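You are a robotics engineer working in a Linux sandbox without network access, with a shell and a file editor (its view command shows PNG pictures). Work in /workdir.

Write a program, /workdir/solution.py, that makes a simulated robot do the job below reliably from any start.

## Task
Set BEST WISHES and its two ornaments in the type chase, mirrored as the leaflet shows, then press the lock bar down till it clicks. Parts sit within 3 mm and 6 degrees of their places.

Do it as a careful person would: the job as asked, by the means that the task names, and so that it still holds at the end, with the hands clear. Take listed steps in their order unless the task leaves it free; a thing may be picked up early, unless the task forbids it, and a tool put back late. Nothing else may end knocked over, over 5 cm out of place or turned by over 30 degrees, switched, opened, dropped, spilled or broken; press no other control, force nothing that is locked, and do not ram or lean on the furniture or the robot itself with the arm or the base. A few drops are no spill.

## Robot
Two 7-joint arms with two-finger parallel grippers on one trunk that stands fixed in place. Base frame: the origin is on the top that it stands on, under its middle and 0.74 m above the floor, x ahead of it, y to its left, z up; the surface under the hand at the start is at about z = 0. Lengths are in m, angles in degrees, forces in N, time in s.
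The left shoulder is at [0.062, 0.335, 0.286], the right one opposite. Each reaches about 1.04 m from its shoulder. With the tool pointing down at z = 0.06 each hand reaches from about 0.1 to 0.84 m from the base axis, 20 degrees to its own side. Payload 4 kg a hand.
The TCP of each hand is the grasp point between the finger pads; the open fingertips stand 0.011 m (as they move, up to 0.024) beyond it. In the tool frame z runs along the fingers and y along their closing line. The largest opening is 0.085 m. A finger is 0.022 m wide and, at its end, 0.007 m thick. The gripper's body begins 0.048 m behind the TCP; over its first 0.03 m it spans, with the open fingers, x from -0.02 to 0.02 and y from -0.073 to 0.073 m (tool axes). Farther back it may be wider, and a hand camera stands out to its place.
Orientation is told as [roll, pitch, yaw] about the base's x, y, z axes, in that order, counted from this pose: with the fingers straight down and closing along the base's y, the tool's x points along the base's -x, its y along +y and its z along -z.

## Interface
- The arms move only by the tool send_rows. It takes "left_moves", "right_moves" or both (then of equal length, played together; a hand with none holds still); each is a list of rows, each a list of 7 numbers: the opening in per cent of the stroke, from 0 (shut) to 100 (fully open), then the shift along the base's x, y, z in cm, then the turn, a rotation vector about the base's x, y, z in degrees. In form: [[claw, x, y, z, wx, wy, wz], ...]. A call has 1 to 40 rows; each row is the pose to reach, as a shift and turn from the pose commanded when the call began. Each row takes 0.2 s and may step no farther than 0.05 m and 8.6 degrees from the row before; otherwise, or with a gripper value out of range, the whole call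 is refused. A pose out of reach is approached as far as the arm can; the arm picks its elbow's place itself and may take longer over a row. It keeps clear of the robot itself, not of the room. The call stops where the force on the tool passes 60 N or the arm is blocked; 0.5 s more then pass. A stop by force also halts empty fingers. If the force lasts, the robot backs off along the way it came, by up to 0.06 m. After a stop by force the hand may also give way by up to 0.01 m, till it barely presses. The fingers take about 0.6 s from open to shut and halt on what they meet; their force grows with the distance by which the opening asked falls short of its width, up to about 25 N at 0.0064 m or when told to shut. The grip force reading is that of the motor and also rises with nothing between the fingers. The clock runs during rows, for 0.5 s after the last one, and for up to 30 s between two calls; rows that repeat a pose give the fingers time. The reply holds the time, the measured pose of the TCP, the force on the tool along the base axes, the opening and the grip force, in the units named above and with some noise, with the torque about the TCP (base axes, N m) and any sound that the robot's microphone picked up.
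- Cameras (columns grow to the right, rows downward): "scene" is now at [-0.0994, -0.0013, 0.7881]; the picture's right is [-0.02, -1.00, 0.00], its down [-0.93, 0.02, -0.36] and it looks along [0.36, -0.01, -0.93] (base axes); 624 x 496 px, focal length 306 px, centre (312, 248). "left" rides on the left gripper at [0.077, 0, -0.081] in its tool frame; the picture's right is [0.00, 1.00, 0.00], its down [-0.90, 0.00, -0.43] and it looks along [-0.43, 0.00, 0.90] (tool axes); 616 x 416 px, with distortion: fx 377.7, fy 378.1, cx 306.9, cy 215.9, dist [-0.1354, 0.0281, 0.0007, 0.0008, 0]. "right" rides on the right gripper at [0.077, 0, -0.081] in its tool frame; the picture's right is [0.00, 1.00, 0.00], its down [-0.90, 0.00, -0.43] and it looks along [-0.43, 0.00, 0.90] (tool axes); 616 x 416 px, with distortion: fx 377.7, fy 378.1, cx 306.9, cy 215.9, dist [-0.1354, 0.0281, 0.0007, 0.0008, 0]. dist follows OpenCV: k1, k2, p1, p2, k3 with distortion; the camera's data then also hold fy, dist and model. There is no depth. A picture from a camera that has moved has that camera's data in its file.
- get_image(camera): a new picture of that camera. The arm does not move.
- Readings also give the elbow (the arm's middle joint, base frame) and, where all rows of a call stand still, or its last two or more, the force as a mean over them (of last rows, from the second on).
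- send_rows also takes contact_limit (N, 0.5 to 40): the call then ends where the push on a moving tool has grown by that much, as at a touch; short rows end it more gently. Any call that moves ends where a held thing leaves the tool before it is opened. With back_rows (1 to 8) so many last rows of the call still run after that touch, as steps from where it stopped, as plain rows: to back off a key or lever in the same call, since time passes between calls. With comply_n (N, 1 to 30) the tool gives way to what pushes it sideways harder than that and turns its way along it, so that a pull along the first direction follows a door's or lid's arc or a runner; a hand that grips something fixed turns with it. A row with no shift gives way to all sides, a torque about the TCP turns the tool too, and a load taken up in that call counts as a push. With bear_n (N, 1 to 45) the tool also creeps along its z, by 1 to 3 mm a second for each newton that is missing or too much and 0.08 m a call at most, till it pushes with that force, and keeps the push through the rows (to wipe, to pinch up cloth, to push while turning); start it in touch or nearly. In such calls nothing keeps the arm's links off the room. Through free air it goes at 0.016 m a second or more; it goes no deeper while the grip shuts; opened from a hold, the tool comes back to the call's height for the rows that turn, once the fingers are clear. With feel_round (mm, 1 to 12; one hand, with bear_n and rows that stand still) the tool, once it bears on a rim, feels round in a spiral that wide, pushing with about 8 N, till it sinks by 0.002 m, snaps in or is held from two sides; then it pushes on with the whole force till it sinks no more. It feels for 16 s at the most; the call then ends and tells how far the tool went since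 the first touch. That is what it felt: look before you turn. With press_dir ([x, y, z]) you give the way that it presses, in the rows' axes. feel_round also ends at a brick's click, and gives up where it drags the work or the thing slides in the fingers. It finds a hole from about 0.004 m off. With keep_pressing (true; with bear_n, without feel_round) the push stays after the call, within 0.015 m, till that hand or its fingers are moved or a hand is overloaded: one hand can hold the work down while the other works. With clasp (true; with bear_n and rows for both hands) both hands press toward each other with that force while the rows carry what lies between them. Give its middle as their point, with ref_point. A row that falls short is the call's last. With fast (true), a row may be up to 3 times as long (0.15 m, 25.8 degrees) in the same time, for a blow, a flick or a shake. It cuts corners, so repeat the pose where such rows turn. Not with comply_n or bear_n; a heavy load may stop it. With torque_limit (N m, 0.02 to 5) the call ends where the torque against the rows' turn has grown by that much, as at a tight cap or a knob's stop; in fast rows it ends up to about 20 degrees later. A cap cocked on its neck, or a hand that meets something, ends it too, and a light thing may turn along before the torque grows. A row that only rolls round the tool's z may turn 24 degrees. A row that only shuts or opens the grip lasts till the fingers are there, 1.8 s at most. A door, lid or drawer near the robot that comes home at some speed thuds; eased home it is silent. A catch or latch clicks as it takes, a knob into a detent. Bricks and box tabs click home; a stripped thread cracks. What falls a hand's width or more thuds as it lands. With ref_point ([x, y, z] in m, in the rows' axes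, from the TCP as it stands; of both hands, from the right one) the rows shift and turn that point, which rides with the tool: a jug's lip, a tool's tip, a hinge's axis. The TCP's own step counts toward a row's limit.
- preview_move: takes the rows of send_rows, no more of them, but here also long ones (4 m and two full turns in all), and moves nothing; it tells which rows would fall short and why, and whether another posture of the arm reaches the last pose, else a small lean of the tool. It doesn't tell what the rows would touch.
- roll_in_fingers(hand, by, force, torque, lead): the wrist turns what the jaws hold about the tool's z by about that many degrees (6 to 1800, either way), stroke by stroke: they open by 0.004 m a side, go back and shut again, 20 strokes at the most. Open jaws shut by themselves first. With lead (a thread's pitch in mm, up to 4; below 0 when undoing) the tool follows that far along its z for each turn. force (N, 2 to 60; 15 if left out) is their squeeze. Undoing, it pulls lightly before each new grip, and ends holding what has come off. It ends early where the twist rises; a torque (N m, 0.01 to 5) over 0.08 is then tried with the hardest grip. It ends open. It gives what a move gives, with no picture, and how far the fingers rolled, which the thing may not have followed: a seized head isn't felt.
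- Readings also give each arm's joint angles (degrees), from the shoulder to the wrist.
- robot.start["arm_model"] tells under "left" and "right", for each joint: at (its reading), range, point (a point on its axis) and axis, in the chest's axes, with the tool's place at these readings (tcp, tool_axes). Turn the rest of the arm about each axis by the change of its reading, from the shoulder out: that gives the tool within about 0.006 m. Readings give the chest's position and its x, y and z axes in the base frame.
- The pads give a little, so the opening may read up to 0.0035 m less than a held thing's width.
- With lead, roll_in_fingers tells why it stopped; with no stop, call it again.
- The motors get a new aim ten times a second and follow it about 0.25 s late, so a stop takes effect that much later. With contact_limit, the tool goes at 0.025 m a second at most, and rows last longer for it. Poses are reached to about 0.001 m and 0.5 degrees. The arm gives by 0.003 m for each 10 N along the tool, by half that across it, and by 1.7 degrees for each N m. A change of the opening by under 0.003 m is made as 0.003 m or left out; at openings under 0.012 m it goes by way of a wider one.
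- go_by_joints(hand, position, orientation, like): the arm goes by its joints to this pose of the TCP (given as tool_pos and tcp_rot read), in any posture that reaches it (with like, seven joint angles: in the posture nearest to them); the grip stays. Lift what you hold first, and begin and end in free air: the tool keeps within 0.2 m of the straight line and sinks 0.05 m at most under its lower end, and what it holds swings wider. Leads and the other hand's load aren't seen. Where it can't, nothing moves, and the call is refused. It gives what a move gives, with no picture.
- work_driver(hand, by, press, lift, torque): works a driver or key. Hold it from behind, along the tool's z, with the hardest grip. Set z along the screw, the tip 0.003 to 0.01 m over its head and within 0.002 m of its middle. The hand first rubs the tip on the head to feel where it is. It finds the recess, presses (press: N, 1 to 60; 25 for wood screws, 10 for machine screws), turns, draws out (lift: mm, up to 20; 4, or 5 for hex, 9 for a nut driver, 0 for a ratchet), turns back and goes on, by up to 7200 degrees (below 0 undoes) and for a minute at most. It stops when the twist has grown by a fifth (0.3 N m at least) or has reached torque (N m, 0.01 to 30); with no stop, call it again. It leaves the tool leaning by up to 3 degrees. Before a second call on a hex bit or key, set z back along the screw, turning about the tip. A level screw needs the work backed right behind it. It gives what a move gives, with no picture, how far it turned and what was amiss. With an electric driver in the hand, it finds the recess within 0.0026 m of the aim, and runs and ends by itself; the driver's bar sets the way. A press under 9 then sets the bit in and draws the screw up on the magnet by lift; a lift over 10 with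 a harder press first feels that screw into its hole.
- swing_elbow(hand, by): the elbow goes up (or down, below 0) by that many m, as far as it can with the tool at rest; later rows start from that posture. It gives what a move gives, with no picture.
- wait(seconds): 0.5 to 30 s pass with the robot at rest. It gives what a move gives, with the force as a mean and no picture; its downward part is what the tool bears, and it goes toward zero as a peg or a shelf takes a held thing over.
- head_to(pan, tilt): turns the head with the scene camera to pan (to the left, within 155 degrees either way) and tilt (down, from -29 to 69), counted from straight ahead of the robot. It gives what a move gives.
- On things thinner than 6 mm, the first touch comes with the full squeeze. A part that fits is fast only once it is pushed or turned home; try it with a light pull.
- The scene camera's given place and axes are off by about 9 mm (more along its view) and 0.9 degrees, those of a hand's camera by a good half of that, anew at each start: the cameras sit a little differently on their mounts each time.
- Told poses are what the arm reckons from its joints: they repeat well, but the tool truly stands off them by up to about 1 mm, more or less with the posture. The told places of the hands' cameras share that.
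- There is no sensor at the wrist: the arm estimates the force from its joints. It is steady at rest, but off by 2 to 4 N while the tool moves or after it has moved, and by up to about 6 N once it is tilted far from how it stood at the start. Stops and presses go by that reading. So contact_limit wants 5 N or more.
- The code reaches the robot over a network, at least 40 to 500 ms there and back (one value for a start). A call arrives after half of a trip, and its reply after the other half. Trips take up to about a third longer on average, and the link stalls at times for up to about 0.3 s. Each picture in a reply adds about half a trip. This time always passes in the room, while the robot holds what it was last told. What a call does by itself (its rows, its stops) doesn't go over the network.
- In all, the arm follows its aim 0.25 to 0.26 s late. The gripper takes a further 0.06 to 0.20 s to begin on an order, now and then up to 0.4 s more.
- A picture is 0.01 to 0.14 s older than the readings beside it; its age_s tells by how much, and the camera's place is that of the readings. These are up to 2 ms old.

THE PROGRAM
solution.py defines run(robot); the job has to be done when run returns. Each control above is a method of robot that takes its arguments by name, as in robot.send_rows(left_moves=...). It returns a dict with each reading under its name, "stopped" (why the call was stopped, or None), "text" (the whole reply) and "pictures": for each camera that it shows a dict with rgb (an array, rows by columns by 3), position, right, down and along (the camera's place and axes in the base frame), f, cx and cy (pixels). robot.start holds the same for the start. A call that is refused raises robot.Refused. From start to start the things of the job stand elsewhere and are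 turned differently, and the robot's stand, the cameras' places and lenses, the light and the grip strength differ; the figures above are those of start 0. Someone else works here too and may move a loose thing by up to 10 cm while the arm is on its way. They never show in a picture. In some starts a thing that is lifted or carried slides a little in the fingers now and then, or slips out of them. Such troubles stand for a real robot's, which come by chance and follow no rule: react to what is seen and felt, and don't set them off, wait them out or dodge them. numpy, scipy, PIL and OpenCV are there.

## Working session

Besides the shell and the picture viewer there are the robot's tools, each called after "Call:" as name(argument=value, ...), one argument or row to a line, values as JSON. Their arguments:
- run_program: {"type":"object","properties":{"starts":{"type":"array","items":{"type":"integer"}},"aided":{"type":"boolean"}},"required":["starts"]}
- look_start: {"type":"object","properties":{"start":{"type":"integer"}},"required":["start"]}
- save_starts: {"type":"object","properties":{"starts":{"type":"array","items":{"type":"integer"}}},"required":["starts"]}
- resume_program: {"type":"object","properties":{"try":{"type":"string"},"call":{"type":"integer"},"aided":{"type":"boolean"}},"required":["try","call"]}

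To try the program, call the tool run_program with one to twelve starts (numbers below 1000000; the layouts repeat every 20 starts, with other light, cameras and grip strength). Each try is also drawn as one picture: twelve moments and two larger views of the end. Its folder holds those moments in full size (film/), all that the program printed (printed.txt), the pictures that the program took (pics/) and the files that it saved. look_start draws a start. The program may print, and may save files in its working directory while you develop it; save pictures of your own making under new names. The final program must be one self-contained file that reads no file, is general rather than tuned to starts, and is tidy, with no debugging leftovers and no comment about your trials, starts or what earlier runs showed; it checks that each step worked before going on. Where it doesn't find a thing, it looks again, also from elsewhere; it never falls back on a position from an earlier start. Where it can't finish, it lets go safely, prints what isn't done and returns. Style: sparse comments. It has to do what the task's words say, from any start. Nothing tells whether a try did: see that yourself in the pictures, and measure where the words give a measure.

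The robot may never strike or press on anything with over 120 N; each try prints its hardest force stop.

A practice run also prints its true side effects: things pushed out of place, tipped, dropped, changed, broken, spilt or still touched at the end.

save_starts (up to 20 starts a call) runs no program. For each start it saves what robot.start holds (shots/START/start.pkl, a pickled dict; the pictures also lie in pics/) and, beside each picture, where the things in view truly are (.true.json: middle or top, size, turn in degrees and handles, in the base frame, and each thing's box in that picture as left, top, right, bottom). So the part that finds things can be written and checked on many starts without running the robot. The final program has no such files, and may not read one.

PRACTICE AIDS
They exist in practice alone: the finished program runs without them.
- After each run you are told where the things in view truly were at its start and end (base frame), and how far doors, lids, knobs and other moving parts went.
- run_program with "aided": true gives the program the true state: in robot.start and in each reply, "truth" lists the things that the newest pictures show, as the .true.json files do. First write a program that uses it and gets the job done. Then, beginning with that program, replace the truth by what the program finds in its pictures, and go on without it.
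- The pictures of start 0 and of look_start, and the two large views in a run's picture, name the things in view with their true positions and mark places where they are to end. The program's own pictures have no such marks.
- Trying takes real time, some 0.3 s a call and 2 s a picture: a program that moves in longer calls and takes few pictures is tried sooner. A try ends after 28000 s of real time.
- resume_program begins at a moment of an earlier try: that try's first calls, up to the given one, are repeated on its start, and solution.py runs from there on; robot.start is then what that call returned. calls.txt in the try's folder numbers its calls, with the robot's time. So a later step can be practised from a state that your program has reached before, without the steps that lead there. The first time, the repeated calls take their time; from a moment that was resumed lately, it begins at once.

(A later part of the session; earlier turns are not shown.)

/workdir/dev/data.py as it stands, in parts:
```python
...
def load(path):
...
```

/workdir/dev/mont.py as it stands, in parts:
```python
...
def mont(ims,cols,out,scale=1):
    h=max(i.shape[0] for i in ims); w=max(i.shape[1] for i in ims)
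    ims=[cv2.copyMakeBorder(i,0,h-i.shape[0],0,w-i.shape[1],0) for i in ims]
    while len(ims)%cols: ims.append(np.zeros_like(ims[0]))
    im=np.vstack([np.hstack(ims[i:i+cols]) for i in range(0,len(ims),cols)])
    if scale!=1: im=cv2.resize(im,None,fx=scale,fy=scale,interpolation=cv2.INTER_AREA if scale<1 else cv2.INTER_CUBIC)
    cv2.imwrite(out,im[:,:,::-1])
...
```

View /workdir/pics/o.png

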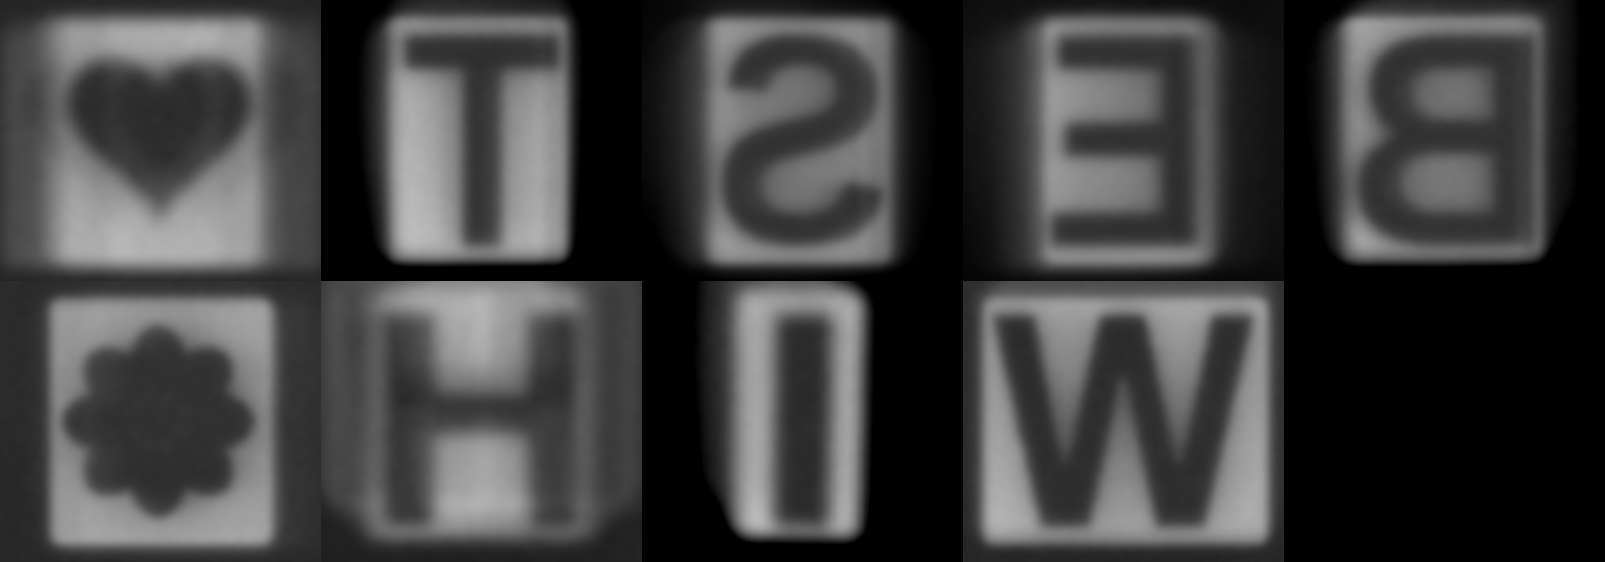

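```bash
cd /workdir; ls; ls dev; cat dev/mot.py; cat dev/vis0.py
```

```text
dev
pics
runs
shots
solution.py
start0
base.py
data.py
geo.py
gl.pkl
kin.py
m1.py
m2.py
m3.py
m4.py
m5.py
m6.py
m7.py
mont.py
mot.py
mount_0_left.npy
mount_0_right.npy
mount_2_left.npy
mount_2_right.npy
mount_3_left.npy
mount_3_right.npy
mount_5_left.npy
mount_5_right.npy
mount_8_left.npy
mount_8_right.npy
mount_9_left.npy
mount_9_right.npy
views.pkl
vis0.py
x1.npy
import numpy as np, cv2, pickle
from scipy.spatial.transform import Rotation as Rot
np.set_printoptions(precision=2,suppress=True,linewidth=200)
FLIP=np.diag([-1.,1,-1])
def pose(xyz=(0,0,0),yaw=0.):
    T=np.eye(4); T[:3,:3]=Rot.from_euler('z',yaw,degrees=True).as_matrix(); T[:3,3]=xyz; return T
def tool(side,xyz,lean):
    s,c=np.sin(np.radians(lean)),np.cos(np.radians(lean))
    z=np.array([-s,0,-c]); x=side*np.array([c,0,-s])
    T=np.eye(4); T[:3,:3]=np.c_[x,np.cross(z,x),z]; T[:3,3]=xyz; return T
class Arm:
    def __init__(s, robot, name):
        s.robot,s.name=robot,name; s.side=1 if name=='left' else -1
        s.r=robot.start; s.claw=100
        s.M=robot.start['arm_model'][name]; s.chest=np.array(robot.start['chest position'])
    @property
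    def T(s):
        T=np.eye(4); T[:3,:3]=Rot.from_euler('xyz',s.r[s.name+'_tcp_rot'],degrees=True).as_matrix()@FLIP; T[:3,3]=s.r[s.name+'_tool_pos']; return T
    def joints(s,q):
        M=s.M;R=np.eye(3);t=np.zeros(3)
        for p,a,q0,qi in zip(M['point'],M['axis'],M['at'],q):
            p=np.array(p);a=np.array(a)/np.linalg.norm(a)
            Rj=Rot.from_rotvec(a*np.radians(qi-q0)).as_matrix()
            t=R@(p-Rj@p)+t;R=R@Rj
        p=R@np.array(M['tcp'])+t+s.chest; R=Rot.from_matrix(R@np.array(M['tool_axes']).T@FLIP)
        s.r=s.robot.go_by_joints(hand=s.name,position=p.tolist(),orientation=R.as_euler('xyz',degrees=True).tolist(),like=[float(x) for x in q])
    def err(s,T):
        return T[:3,3]-s.T[:3,3], Rot.from_matrix(T[:3,:3]@s.T[:3,:3].T).as_rotvec(degrees=True)
    def send(s,rows,**kw):
        s.r=s.robot.send_rows(**{s.name+'_moves':[[float(s.claw),*(np.array(d)*100).tolist(),*np.array(w,float).tolist()] for d,w in rows]},**kw)
    def move(s,T,claw=None,step=0.04,hold=1,**kw):
        if claw is not None: s.claw=claw
        d,w=s.err(T)
        n=int(max(1,np.ceil(np.linalg.norm(d)/step),np.ceil(np.linalg.norm(w)/8)))
        s.send([(d*k/n,w*k/n) for k in range(1,n+1)]+[(d,w)]*hold,**kw)
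    def rel(s,d,w=(0,0,0),**kw):
        T=s.T; T[:3,3]+=d; T[:3,:3]=Rot.from_rotvec(w,degrees=True).as_matrix()@T[:3,:3]; s.move(T,**kw)
    def show(a,name,T=None):
        r=a.r
        e='' if T is None else 'err %s %s'%(-a.err(T)[0]*1000,-a.err(T)[1])
        print(name,r['time'],e,r[a.name+'_tool_pos'],'q',np.round(r[a.name+'_joint angles']).astype(int),'F',r[a.name+'_wrist_force'],'w',r[a.name+'_gripper_width'],r[a.name+'_grasp_force'],
              [l[:150] for l in r['text'].split('\n') if not l.startswith(('left_','right_','chest','head','time','left joints','right joints'))])
PARK=[-10,-10,0,60,0,90,90.]
READY=[60,28,0,82,0,70,30]
import numpy as np, cv2
from scipy.spatial.transform import Rotation as Rot
from scipy.optimize import least_squares
from scipy.ndimage import gaussian_filter1d
np.set_printoptions(precision=2,suppress=True,linewidth=200)
def pose(xyz=(0,0,0),yaw=0.):
    T=np.eye(4); T[:3,:3]=Rot.from_euler('z',yaw,degrees=True).as_matrix(); T[:3,3]=xyz; return T
def nudge(v):
    T=np.eye(4); T[:3,:3]=Rot.from_rotvec(v[3:],degrees=True).as_matrix(); T[:3,3]=v[:3]; return T
def apply(T,p): return np.asarray(p)@T[:3,:3].T+T[:3,3]
inv=np.linalg.inv
def yaw_of(T): return np.degrees(np.arctan2(T[1,0],T[0,0]))
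# millimetres throughout
class View:
    def __init__(s,pic,mount=np.eye(4)):
        s.rgb=pic['rgb'].astype(np.float32)
        s.told=np.eye(4); s.told[:3,:3]=Rot.from_matrix(np.array([pic['right'],pic['down'],pic['along']]).T).as_matrix(); s.told[:3,3]=np.array(pic['position'])*1000
        s.mount=mount
        s.f=np.array([pic['f'],pic.get('fy',pic['f'])]); s.c=np.array([pic['cx'],pic['cy']]); s.dist=pic.get('dist',np.zeros(5))
    @property
    def T(s): return s.told@s.mount
    def project(s,p,T=np.eye(4)):
        q=apply(inv(s.T)@T,p); z=np.maximum(q[...,2],1e-3)
        x,y=q[...,0]/z,q[...,1]/z; k1,k2,p1,p2,_=s.dist
        r2=x*x+y*y; g=1+k1*r2+k2*r2*r2
        return np.stack([x*g+2*p1*x*y+p2*(r2+2*x*x),y*g+p1*(r2+2*y*y)+2*p2*x*y],-1)*s.f+s.c
    def sample(s,uv):
        m=uv.reshape(-1,uv.shape[-2],2).astype(np.float32)
        return cv2.remap(s.rgb,m,None,cv2.INTER_CUBIC,borderMode=cv2.BORDER_REPLICATE).reshape(uv.shape[:-1]+(3,))
    def ortho(s,T,half,res):
        a=np.arange(-round(half[0]/res),round(half[0]/res)+1)*res; b=np.arange(-round(half[1]/res),round(half[1]/res)+1)*res
        A,B=np.meshgrid(a,b)
        return s.sample(s.project(np.stack([A,B,0*A],-1),T))
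LUM=np.array([1,1,1])/3; MAG=np.array([.5,-1,.5]); WOOD=np.array([1,0,-1.]); RED=np.array([1,-1,0.])
def line(a,b,out,col,step=6,trim=1.5,tag=0):
    a,b=np.array(a,float),np.array(b,float); L=np.linalg.norm(b-a); u=(b-a)/L
    n=max(1,round((L-2*trim)/step)); h=(L-2*trim)/n
    return [np.r_[a+u*(trim+h*(k+.5)),u*h/2,out,col,tag] for k in range(n)]
def measure(v,T,E,reach):
    p,t,o,c=E[:,0:3],E[:,3:6],E[:,6:9],E[:,9:12]
    uv=v.project(p,T); tan=(v.project(p+t,T)-v.project(p-t,T))/2
    n=tan[:,::-1]*[1,-1]/np.linalg.norm(tan,axis=1)[:,None]
    n*=np.sign(((v.project(p+o*.5,T)-uv)*n).sum(1))[:,None]
    s=np.arange(-reach-3,reach+3.1,.5); k=np.linspace(-1,1,9)
    grid=uv[:,None,None]+k[None,:,None,None]*tan[:,None,None]+s[None,None,:,None]*n[:,None,None]
    prof=(v.sample(grid).mean(1)*c[:,None]).sum(-1)
    g=-gaussian_filter1d(prof,1.6,axis=1,order=1,mode='nearest')*2
    i=np.argmax(g[:,6:-6],1)+6; r=np.arange(len(E))
    a,b,d=g[r,i-1],g[r,i],g[r,i+1]
    ok=(b>=a)&(b>=d)&(uv>4).all(1)&(uv<np.array(v.rgb.shape[1::-1])-5).all(1)
    off=s[i]+np.clip(.25*(a-d)/np.minimum(a-2*b+d,-1e-6),-.5,.5)
    return uv+n*off[:,None],n,np.where(ok,b,0)
def blocked(eye,p,lo,hi):
    d=eye-p; d=np.where(np.abs(d)<1e-9,1e-9,d)
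    a,b=(lo-p)/d,(hi-p)/d
    return np.maximum(np.minimum(a,b).max(1),0)<np.minimum(np.maximum(a,b).min(1),1)
def finger_block(Ttool,w,eye,p):
    Ti=inv(Ttool); e=apply(Ti,eye); q=apply(Ti,p); h=w/2
    m=np.zeros(len(p),bool)
    for sg in (1,-1):
        for (x,y0,y1,z0,z1) in ((13,h-1.5,h+10,-20,26),(16,h+5,h+19,-30,14),(22,h-1,h+60,-60,-14)):
            m|=blocked(e,q,np.array([-x,min(sg*y0,sg*y1),z0]),np.array([x,max(sg*y0,sg*y1),z1]))
    return m
def chase_edges(g,eye):
    L,W,l0,l1,w,rl,rw,dep=g; E=[]
    for poly,outer in (([(-L,-W),(L,-W),(L,W),(-L,W)],1),([(-l0,w),(l1,w),(l1,-w),(-l0,-w),(-l0,-rw),(rl,-rw),(rl,rw),(-l0,rw)],0)):
        for i,(a,b) in enumerate(zip(poly,poly[1:]+poly[:1])):
            u=np.subtract(b,a)/np.hypot(*np.subtract(b,a)); out=np.array([u[1],-u[0],0])
            for e in line([*a,20],[*b,20],out,LUM,tag=i+(0 if outer else 4)):
                d=eye-e[:3]; wall=(20 if outer else dep)*(d@out)/(d@d)*378
                if -.3<wall<3.5: e[12]=-1
                if outer and wall<0: e[9:12]=MAG
                if wall<0: e[12]+=100 if e[12]>=0 else 0
                E.append(e)
    return np.array(E)
def box_outline(lo,hi,r,eye,col,step=4,tag0=0):
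    lo,hi=np.array(lo,float)+r,np.array(hi,float)-r; E=[]
    for ax in range(3):
        i,j=(ax+1)%3,(ax+2)%3
        for si in (-1,1):
            for sj in (-1,1):
                a=np.zeros(3); a[i]=hi[i] if si>0 else lo[i]; a[j]=hi[j] if sj>0 else lo[j]; b=a.copy(); a[ax],b[ax]=lo[ax],hi[ax]
                d=eye-a
                if d[i]*si*d[j]*sj>=0: continue
                n=np.zeros(3); n[i],n[j]=si*abs(d[j]),sj*abs(d[i]); n/=np.linalg.norm(n)
                E+=line(a+r*n,b+r*n,n,col,step,.7,tag=tag0+ax*4+(si+1)+(sj+1)//2)
    return E
```

```bash
cd /workdir; cat solution.py; cat dev/data.py; cat dev/m4.py; cat dev/m6.py; cat dev/m7.py; cat dev/mont.py
```

```text
import numpy as np, cv2, pickle
from scipy.spatial.transform import Rotation as Rot
np.set_printoptions(precision=2,suppress=True,linewidth=200)
FLIP=np.diag([-1.,1,-1])
def pose(xyz=(0,0,0),yaw=0.):
    T=np.eye(4); T[:3,:3]=Rot.from_euler('z',yaw,degrees=True).as_matrix(); T[:3,3]=xyz; return T
def tool(side,xyz,lean):
    s,c=np.sin(np.radians(lean)),np.cos(np.radians(lean))
    z=np.array([-s,0,-c]); x=side*np.array([c,0,-s])
    T=np.eye(4); T[:3,:3]=np.c_[x,np.cross(z,x),z]; T[:3,3]=xyz; return T
class Arm:
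    def __init__(s, robot, name):
        s.robot,s.name=robot,name; s.side=1 if name=='left' else -1
        s.r=robot.start; s.claw=100
        s.M=robot.start['arm_model'][name]; s.chest=np.array(robot.start['chest position'])
    @property
    def T(s):
        T=np.eye(4); T[:3,:3]=Rot.from_euler('xyz',s.r[s.name+'_tcp_rot'],degrees=True).as_matrix()@FLIP; T[:3,3]=s.r[s.name+'_tool_pos']; return T
    def joints(s,q):
        M=s.M;R=np.eye(3);t=np.zeros(3)
        for p,a,q0,qi in zip(M['point'],M['axis'],M['at'],q):
            p=np.array(p);a=np.array(a)/np.linalg.norm(a)
            Rj=Rot.from_rotvec(a*np.radians(qi-q0)).as_matrix()
            t=R@(p-Rj@p)+t;R=R@Rj
        p=R@np.array(M['tcp'])+t+s.chest; R=Rot.from_matrix(R@np.array(M['tool_axes']).T@FLIP)
        s.r=s.robot.go_by_joints(hand=s.name,position=p.tolist(),orientation=R.as_euler('xyz',degrees=True).tolist(),like=[float(x) for x in q])
    def err(s,T):
        return T[:3,3]-s.T[:3,3], Rot.from_matrix(T[:3,:3]@s.T[:3,:3].T).as_rotvec(degrees=True)
    def send(s,rows,**kw):
        s.r=s.robot.send_rows(**{s.name+'_moves':[[float(s.claw),*(np.array(d)*100).tolist(),*np.array(w,float).tolist()] for d,w in rows]},**kw)
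    def move(s,T,claw=None,step=0.04,hold=1,**kw):
        if claw is not None: s.claw=claw
        d,w=s.err(T)
        n=int(max(1,np.ceil(np.linalg.norm(d)/step),np.ceil(np.linalg.norm(w)/8)))
        s.send([(d*k/n,w*k/n) for k in range(1,n+1)]+[(d,w)]*hold,**kw)
    def rel(s,d,w=(0,0,0),**kw):
        T=s.T; T[:3,3]+=d; T[:3,:3]=Rot.from_rotvec(w,degrees=True).as_matrix()@T[:3,:3]; s.move(T,**kw)
    def show(a,name,T=None):
        r=a.r
        e='' if T is None else 'err %s %s'%(-a.err(T)[0]*1000,-a.err(T)[1])
        print(name,r['time'],e,r[a.name+'_tool_pos'],'q',np.round(r[a.name+'_joint angles']).astype(int),'F',r[a.name+'_wrist_force'],'w',r[a.name+'_gripper_width'],r[a.name+'_grasp_force'],
              [l[:150] for l in r['text'].split('\n') if not l.startswith(('left_','right_','chest','head','time','left joints','right joints'))])
PARK=[-10,-10,0,60,0,90,90.]
READY=[60,28,0,82,0,70,30]

def run(robot):
    truth=robot.start['truth']
    def P(t): return pose([t['centre'][0],t['centre'][1],t['foot_top_z'][0]],t['yaw'])
    C=P([t for t in truth if t['name']=='type chase'][0])
    L, R = Arm(robot,'left'), Arm(robot,'right')
    shots = []
    def shot(a, name):
        r = robot.get_image(camera=a.name); r['read']=a.r['text']; r['T']=a.T; r['w']=a.r[a.name+'_gripper_width']
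        shots.append((name, r))
    T=L.T; T[:3,3]=[0.33,T[1,3],0.36]; L.move(T)
    L.joints(PARK); R.joints(PARK)
    for A,ys in ((R,(0.08,0.22,0.36)),(L,(-0.06,-0.20,-0.34))):
        A.joints(READY)
        for y in ys:
            T=pose([0.26,y+A.side*0.05,0.17],-90)@tool(A.side,[0,0,0],-A.side*18); A.move(T); A.show('survey',T); shot(A,'survey')
        for yaw,z,lean in ((0,0.14,0),(A.side*-70,0.11,0),(A.side*70,0.11,0),(0,0.08,10)):
            T=pose(C[:3,3],-90+yaw)@tool(A.side,[0,0,z],lean); A.move(T); A.show('cal',T); shot(A,'cal')
        parts=[t for t in truth if ('block' in t['name'] or 'bar' in t['name']) and t['centre'][1]*A.side<0]
        parts.sort(key=lambda t:abs(t['centre'][1]))
        for t in parts:
            T=P(t)@tool(A.side,[0,0,0.075 if 'bar' in t['name'] else 0.068],0 if A is R else -5); A.move(T,claw=55 if 'block' in t['name'] else 80); A.show(t['name'],T); shot(A,t['name'])
        A.rel([0,0,0.08],claw=100)
        A.joints(READY); A.joints(PARK)
    pickle.dump((truth,shots), open('shots.pkl','wb'))
import sys; sys.path.insert(0,'/workdir/dev')
import pickle
def load(path):
    truth,S=pickle.load(open(path,'rb'))
    out=[]
    for n,r in S:
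        cam,p=list(r['pictures'].items())[0]
        p=dict(p); p.update(name=n,cam=cam,T=r.get('T'),w=r.get('w'),truth=r.get('truth'))
        out.append(p)
    return truth,out
import sys; sys.path.insert(0,'dev')
from vis0 import *; from data import *
for G0 in (np.array([90,55,71.0,72.2,35.9,49.5,10.05,10]),):
 res_all={}
 for s in (0,2,3,5,8,9):
  truth,P=load(f'runs/006_start{s}/shots.pkl')
  t=[t for t in truth if t['name']=='type chase'][0]; C0=pose([t['centre'][0]*1e3,t['centre'][1]*1e3,0],t['yaw'])
  for cam in ('right','left'):
    Q=[p for p in P if p['cam']==cam and p['name']=='cal']
    M=np.load(f'dev/mount_{s}_{cam}.npy')
    V=[View(p,M) for p in Q]; Cs=[]; obs=[]
    for v,p in zip(V,Q):
        C=C0.copy(); Tt=p['T'].copy(); Tt[:3,3]*=1000
        for reach in (14,6,3,3):
            eye=apply(inv(C),v.T[:3,3]); E=chase_edges(G0,eye)
            keep=(E[:,12]>=0)&~finger_block(Tt,p['w']*1e3,v.T[:3,3],apply(C,E[:,:3])); E=E[keep]
            uv,n,st=measure(v,C,E,reach); w=np.clip(st/8,0,1)*(st>.7)
            f=lambda x:np.r_[((v.project(E[:,:3],C@nudge(x))-uv)*n).sum(1)*w,x*[.01,.01,.1,.3,.3,.01]]
            r=least_squares(f,np.zeros(6),loss='cauchy',f_scale=max(.4,reach/6)); C=C@nudge(r.x)
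        rr=((uv-v.project(E[:,:3],C))*n).sum(1)
        mm=np.abs(((v.project(E[:,:3]+E[:,6:9],C)-v.project(E[:,:3],C))*n).sum(1))
        for e,a,b,c in zip(E,rr,st,mm):
            if b>1.5 and abs(a)<3: res_all.setdefault(int(e[12]),[]).append((a/c,b))
        Cs.append(C); obs.append((E,uv,n,w))
    def f(x):
        M=nudge(x[:6]); C=C0@nudge(np.r_[x[6:8],0,0,0,0*x[8]]); out=[]
        for v,(E,uv,n,w) in zip(V,obs):
            v.mount=M; out.append(((v.project(E[:,:3],C)-uv)*n).sum(1)*w)
        return np.concatenate(out)
    r=least_squares(f,np.zeros(9),loss='cauchy',f_scale=.7); M1=nudge(r.x[:6]); C=C0@nudge(np.r_[r.x[6:8],0,0,0,0])
    print(s,cam,r.x,'rms %.2f'%np.sqrt(np.mean(np.clip(r.fun,-3,3)**2)))
    for v,Ci in zip(V,Cs):
        D=inv(C)@v.told@M1@inv(v.told@M)@Ci
        if s in (0,5): print('     ',D[:3,3],Rot.from_matrix(D[:3,:3]).as_rotvec(degrees=True))
    np.save(f'dev/mount_{s}_{cam}.npy',M1)
 for k in sorted(res_all):
    a=np.array(res_all[k]); print(k,len(a),'out mm %.3f sd %.3f strength %.1f'%(np.median(a[:,0]),np.std(a[:,0]),np.median(a[:,1])))
import sys; sys.path.insert(0,'dev')
from vis0 import *; from data import *; import pickle
W={'heart':22,'daisy':22,'t':18,'s':19,'e':18,'b':20,'h':22,'i':13,'w':29}
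def kind(n): return 'bar' if 'bar' in n else n.split()[1] if 'letter' in n else n.split()[0]
rows=[];views=[]
H=20.5;r0=.8
for s in (0,2,3,5,8,9):
  truth,P=load(f'runs/006_start{s}/shots.pkl')
  for t in truth:
    if not('block' in t['name'] or 'bar' in t['name']): continue
    k=kind(t['name']); cam='left' if t['centre'][1]<0 else 'right'; M=np.load(f'dev/mount_{s}_{cam}.npy')
    for p in P:
        if p['cam']!=cam or p['name']=='cal': continue
        v=View(p,M); B=pose([t['centre'][0]*1e3,t['centre'][1]*1e3,4],t['yaw']); Tt=p['T'].copy(); Tt[:3,3]*=1000
        uv=v.project(np.array([0,0,15.]),B)
        if not(60<uv[0]<556 and 50<uv[1]<370): continue
        ok=True
        for reach in (10,5,3):
            eye=apply(inv(B),v.T[:3,3])
            if k=='bar':
                bx=[(np.array([-11,-35.5,0]),np.array([11,35.5,12.])),(np.array([-7,-20,8]),np.array([7,20,32.]))]
                E=np.array(box_outline(*bx[0],1.5,eye,RED)+box_outline(*bx[1],2.5,eye,RED,tag0=12))
                far=E[:,:3]+E[:,6:9]*1.5; far=far+(far-eye)*.5
                E=E[~(blocked(eye,far,*bx[0])|blocked(eye,far,*bx[1]))]
            else:
                w=W[k]/2; E=np.array(box_outline([-w,-12.5,0],[w,12.5,H],r0,eye,WOOD))
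                far=E[:,:3]+E[:,6:9]*-.7; far=far+(far-eye)*.5
                E=E[~blocked(eye,far,np.array([-w+1.5,-10.5,22.9]),np.array([w-1.5,10.5,23]))|(E[:,2]<10)]
            if finger_block(Tt,p['w']*1e3,v.T[:3,3],apply(B,E[:,:3])).any(): ok=False;break
            uv,n,st=measure(v,B,E,reach); wt=np.clip(st/8,0,1)*(st>.7)
            f=lambda x:np.r_[((v.project(E[:,:3],B@pose([x[0],x[1],0],x[2]))-uv)*n).sum(1)*wt,x*.3]
            r=least_squares(f,np.zeros(3),loss='cauchy',f_scale=max(.6,reach/6)); B=B@pose([r.x[0],r.x[1],0],r.x[2])
        if not ok: continue
        rr=((uv-v.project(E[:,:3],B))*n).sum(1); mm=np.abs(((v.project(E[:,:3]+E[:,6:9],B)-v.project(E[:,:3],B))*n).sum(1))
        good=(st>2)&(abs(rr)<2.5)
        rows.append((k,E[good],rr[good]/mm[good],mm[good],s,cam)); views.append((k,s,t['centre'],P.index(p) if 0 else [q is p for q in P].index(True),cam,B))
pickle.dump(views,open('dev/views.pkl','wb'))
# linear model: residual = dims + rounding + per-view shift
from scipy.sparse import lil_matrix
from scipy.sparse.linalg import lsqr
names=['w_'+k for k in W]+['depth','H','r','bx','by','bH','br','hx','hy','hH','hr']
N=sum(len(r[1]) for r in rows); A=lil_matrix((N+2*len(rows),len(names)+2*len(rows))); y=np.zeros(N+2*len(rows)); i=0
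for vi,(k,E,res,mm,s,cam) in enumerate(rows):
    for e,rs,m in zip(E,res,mm):
        n=e[6:9]; top=n[2] if n[2]>0 else 0; rd=1-np.abs(n).sum()
        if k=='bar':
            pre='h' if e[12]>=12 else 'b'; co={pre+'x':abs(n[0])/2,pre+'y':abs(n[1])/2,pre+'H':top if pre=='b' else 0,pre+'r':rd}
        else: co={'w_'+k:abs(n[0])/2,'depth':abs(n[1])/2,'H':top,'r':rd}
        for a,b in co.items(): A[i,names.index(a)]=b*m
        A[i,len(names)+2*vi]=n[0]*m;A[i,len(names)+2*vi+1]=n[1]*m; y[i]=rs*m; i+=1
for j in range(2*len(rows)): A[i+j,len(names)+j]=.1
x=lsqr(A.tocsr(),y,damp=.01,iter_lim=5000)[0]
base=list(W.values())+[25,H,r0,22,71,12,1.5,14,40,32,2.5]
for a,b,c in zip(names,base,x): print(a,round(b+c,2),end='; ')
print(len(rows),np.std((A@x-y)[:N]))
import sys; sys.path.insert(0,'dev')
from vis0 import *; from data import *; import pickle; from mont import mont
views=pickle.load(open('dev/views.pkl','rb'))
PP={s:load(f'runs/006_start{s}/shots.pkl')[1] for s in (0,2,3,5,8,9)}
acc={}; col=[]
for k,s,c,i,cam,B in views:
    if k=='bar': continue
    v=View(PP[s][i],np.load(f'dev/mount_{s}_{cam}.npy')); eye=apply(inv(B),v.T[:3,3])-[0,0,22]
    ang=np.degrees(np.arctan2(np.hypot(*eye[:2]),eye[2]))
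    if ang>22: continue
    o=v.ortho(B@pose([0,0,22]),(16,14),.1); f=o[...,0]-o[...,2]
    acc.setdefault(k,[]).append((f,ang,np.linalg.norm(eye)))
ims=[];out={}
for k,L in acc.items():
    print(k,len(L),[(int(a),int(d)) for f,a,d in L][:8])
    m=np.mean([f for f,a,d in L],0); out[k]=m
    ims.append(cv2.cvtColor(np.clip(m*2.5+40,0,255).astype(np.uint8),cv2.COLOR_GRAY2RGB)[::-1].copy())
mont(ims,5,'pics/o.png'); pickle.dump(out,open('dev/gl.pkl','wb'))
import sys,pickle,cv2,numpy as np
def mont(ims,cols,out,scale=1):
    h=max(i.shape[0] for i in ims); w=max(i.shape[1] for i in ims)
    ims=[cv2.copyMakeBorder(i,0,h-i.shape[0],0,w-i.shape[1],0) for i in ims]
    while len(ims)%cols: ims.append(np.zeros_like(ims[0]))
    im=np.vstack([np.hstack(ims[i:i+cols]) for i in range(0,len(ims),cols)])
    if scale!=1: im=cv2.resize(im,None,fx=scale,fy=scale,interpolation=cv2.INTER_AREA if scale<1 else cv2.INTER_CUBIC)
    cv2.imwrite(out,im[:,:,::-1])
if __name__=='__main__':
    S=pickle.load(open(sys.argv[1],'rb'))
    idx=eval(sys.argv[2])
    mont([list(S[i][1]['pictures'].values())[0]['rgb'] for i in idx],int(sys.argv[3]),'pics/o.png',float(sys.argv[4]) if len(sys.argv)>4 else 1)
```

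```bash
cd /workdir; cat > dev/v1.py <<'E'
import sys; sys.path.insert(0,'dev')
from data import *; from mont import mont
t,P=load('runs/006_start0/shots.pkl')
print([(i,p['name'],p['cam']) for i,p in enumerate(P)])
mont([P[i]['rgb'] for i in (0,1,2,3,6,8,13,14,15)],3,'pics/o.png')
for x in t: print(x)
E
python3 dev/v1.py; nproc; python3 -c "import numba" ; python3 -c "import scipy,cv2,numpy;print(scipy.__version__,cv2.__version__,numpy.__version__)"
```

```text
[(0, 'survey', 'right'), (1, 'survey', 'right'), (2, 'survey', 'right'), (3, 'cal', 'right'), (4, 'cal', 'right'), (5, 'cal', 'right'), (6, 'cal', 'right'), (7, 'letter e block', 'right'), (8, 'letter i block', 'right'), (9, 'letter t block', 'right'), (10, 'letter s block', 'right'), (11, 'letter b block', 'right'), (12, 'letter s block', 'right'), (13, 'survey', 'left'), (14, 'survey', 'left'), (15, 'survey', 'left'), (16, 'cal', 'left'), (17, 'cal', 'left'), (18, 'cal', 'left'), (19, 'cal', 'left'), (20, 'heart ornament block', 'left'), (21, 'letter h block', 'left'), (22, 'daisy ornament block', 'left'), (23, 'letter w block', 'left'), (24, 'letter s block', 'left'), (25, 'letter e block', 'left'), (26, 'lock bar', 'left')]
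{'name': 'type chase', 'centre': [0.217, 0.145, 0.01], 'size': [0.18, 0.11, 0.02], 'yaw': -98.0, 'tilt': 0, 'foot_top_z': [0.0, 0.02]}
{'name': 'heart ornament block', 'centre': [0.275, -0.125, 0.016], 'size': [0.022, 0.025, 0.023], 'yaw': -90.0, 'tilt': 0, 'foot_top_z': [0.004, 0.027]}
{'name': 'letter t block', 'centre': [0.205, 0.357, 0.016], 'size': [0.018, 0.025, 0.023], 'yaw': -90.0, 'tilt': 0, 'foot_top_z': [0.004, 0.027]}
{'name': 'letter s block', 'centre': [0.205, -0.23, 0.016], 'size': [0.019, 0.025, 0.023], 'yaw': -90.0, 'tilt': 0, 'foot_top_z': [0.004, 0.027]}
{'name': 'letter e block', 'centre': [0.275, 0.303, 0.016], 'size': [0.018, 0.025, 0.023], 'yaw': -90.0, 'tilt': 0, 'foot_top_z': [0.004, 0.027]}
{'name': 'letter b block', 'centre': [0.205, 0.411, 0.016], 'size': [0.02, 0.025, 0.023], 'yaw': -90.0, 'tilt': 0, 'foot_top_z': [0.004, 0.027]}
{'name': 'daisy ornament block', 'centre': [0.275, -0.18, 0.016], 'size': [0.022, 0.025, 0.023], 'yaw': -90.0, 'tilt': 0, 'foot_top_z': [0.004, 0.027]}
{'name': 'letter s block', 'centre': [0.275, 0.357, 0.016], 'size': [0.019, 0.025, 0.023], 'yaw': -90.0, 'tilt': 0, 'foot_top_z': [0.004, 0.027]}
{'name': 'letter e block', 'centre': [0.275, -0.23, 0.016], 'size': [0.018, 0.025, 0.023], 'yaw': -90.0, 'tilt': 0, 'foot_top_z': [0.004, 0.027]}
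{'name': 'letter h block', 'centre': [0.205, -0.125, 0.016], 'size': [0.022, 0.025, 0.023], 'yaw': -90.0, 'tilt': 0, 'foot_top_z': [0.004, 0.027]}
{'name': 'letter s block', 'centre': [0.275, 0.411, 0.016], 'size': [0.019, 0.025, 0.023], 'yaw': -90.0, 'tilt': 0, 'foot_top_z': [0.004, 0.027]}
{'name': 'letter i block', 'centre': [0.205, 0.303, 0.016], 'size': [0.013, 0.025, 0.023], 'yaw': -90.0, 'tilt': 0, 'foot_top_z': [0.004, 0.027]}
{'name': 'letter w block', 'centre': [0.205, -0.18, 0.016], 'size': [0.029, 0.025, 0.023], 'yaw': -90.0, 'tilt': 0, 'foot_top_z': [0.004, 0.027]}
{'name': 'lock bar', 'centre': [0.24, -0.274, 0.02], 'size': [0.022, 0.071, 0.032], 'yaw': -90.0, 'tilt': 0, 'foot_top_z': [0.004, 0.036]}
{'name': 'type leaflet', 'centre': [0.515, 0.066, 0.133], 'size': [0.42, 0.193, 0.265], 'yaw': -98.0, 'tilt': 0, 'foot_top_z': [0.0, 0.265]}
{'name': 'linen tub', 'centre': [0.35, -0.47, 0.035], 'size': [0.19, 0.21, 0.07], 'yaw': -90.0, 'tilt': 0, 'foot_top_z': [0.0, 0.07]}
2
1.16.1 4.12.0 2.3.5Traceback (most recent call last):
  File "<string>", line 1, in <module>
    import numba
ModuleNotFoundError: No module named 'numba'
```

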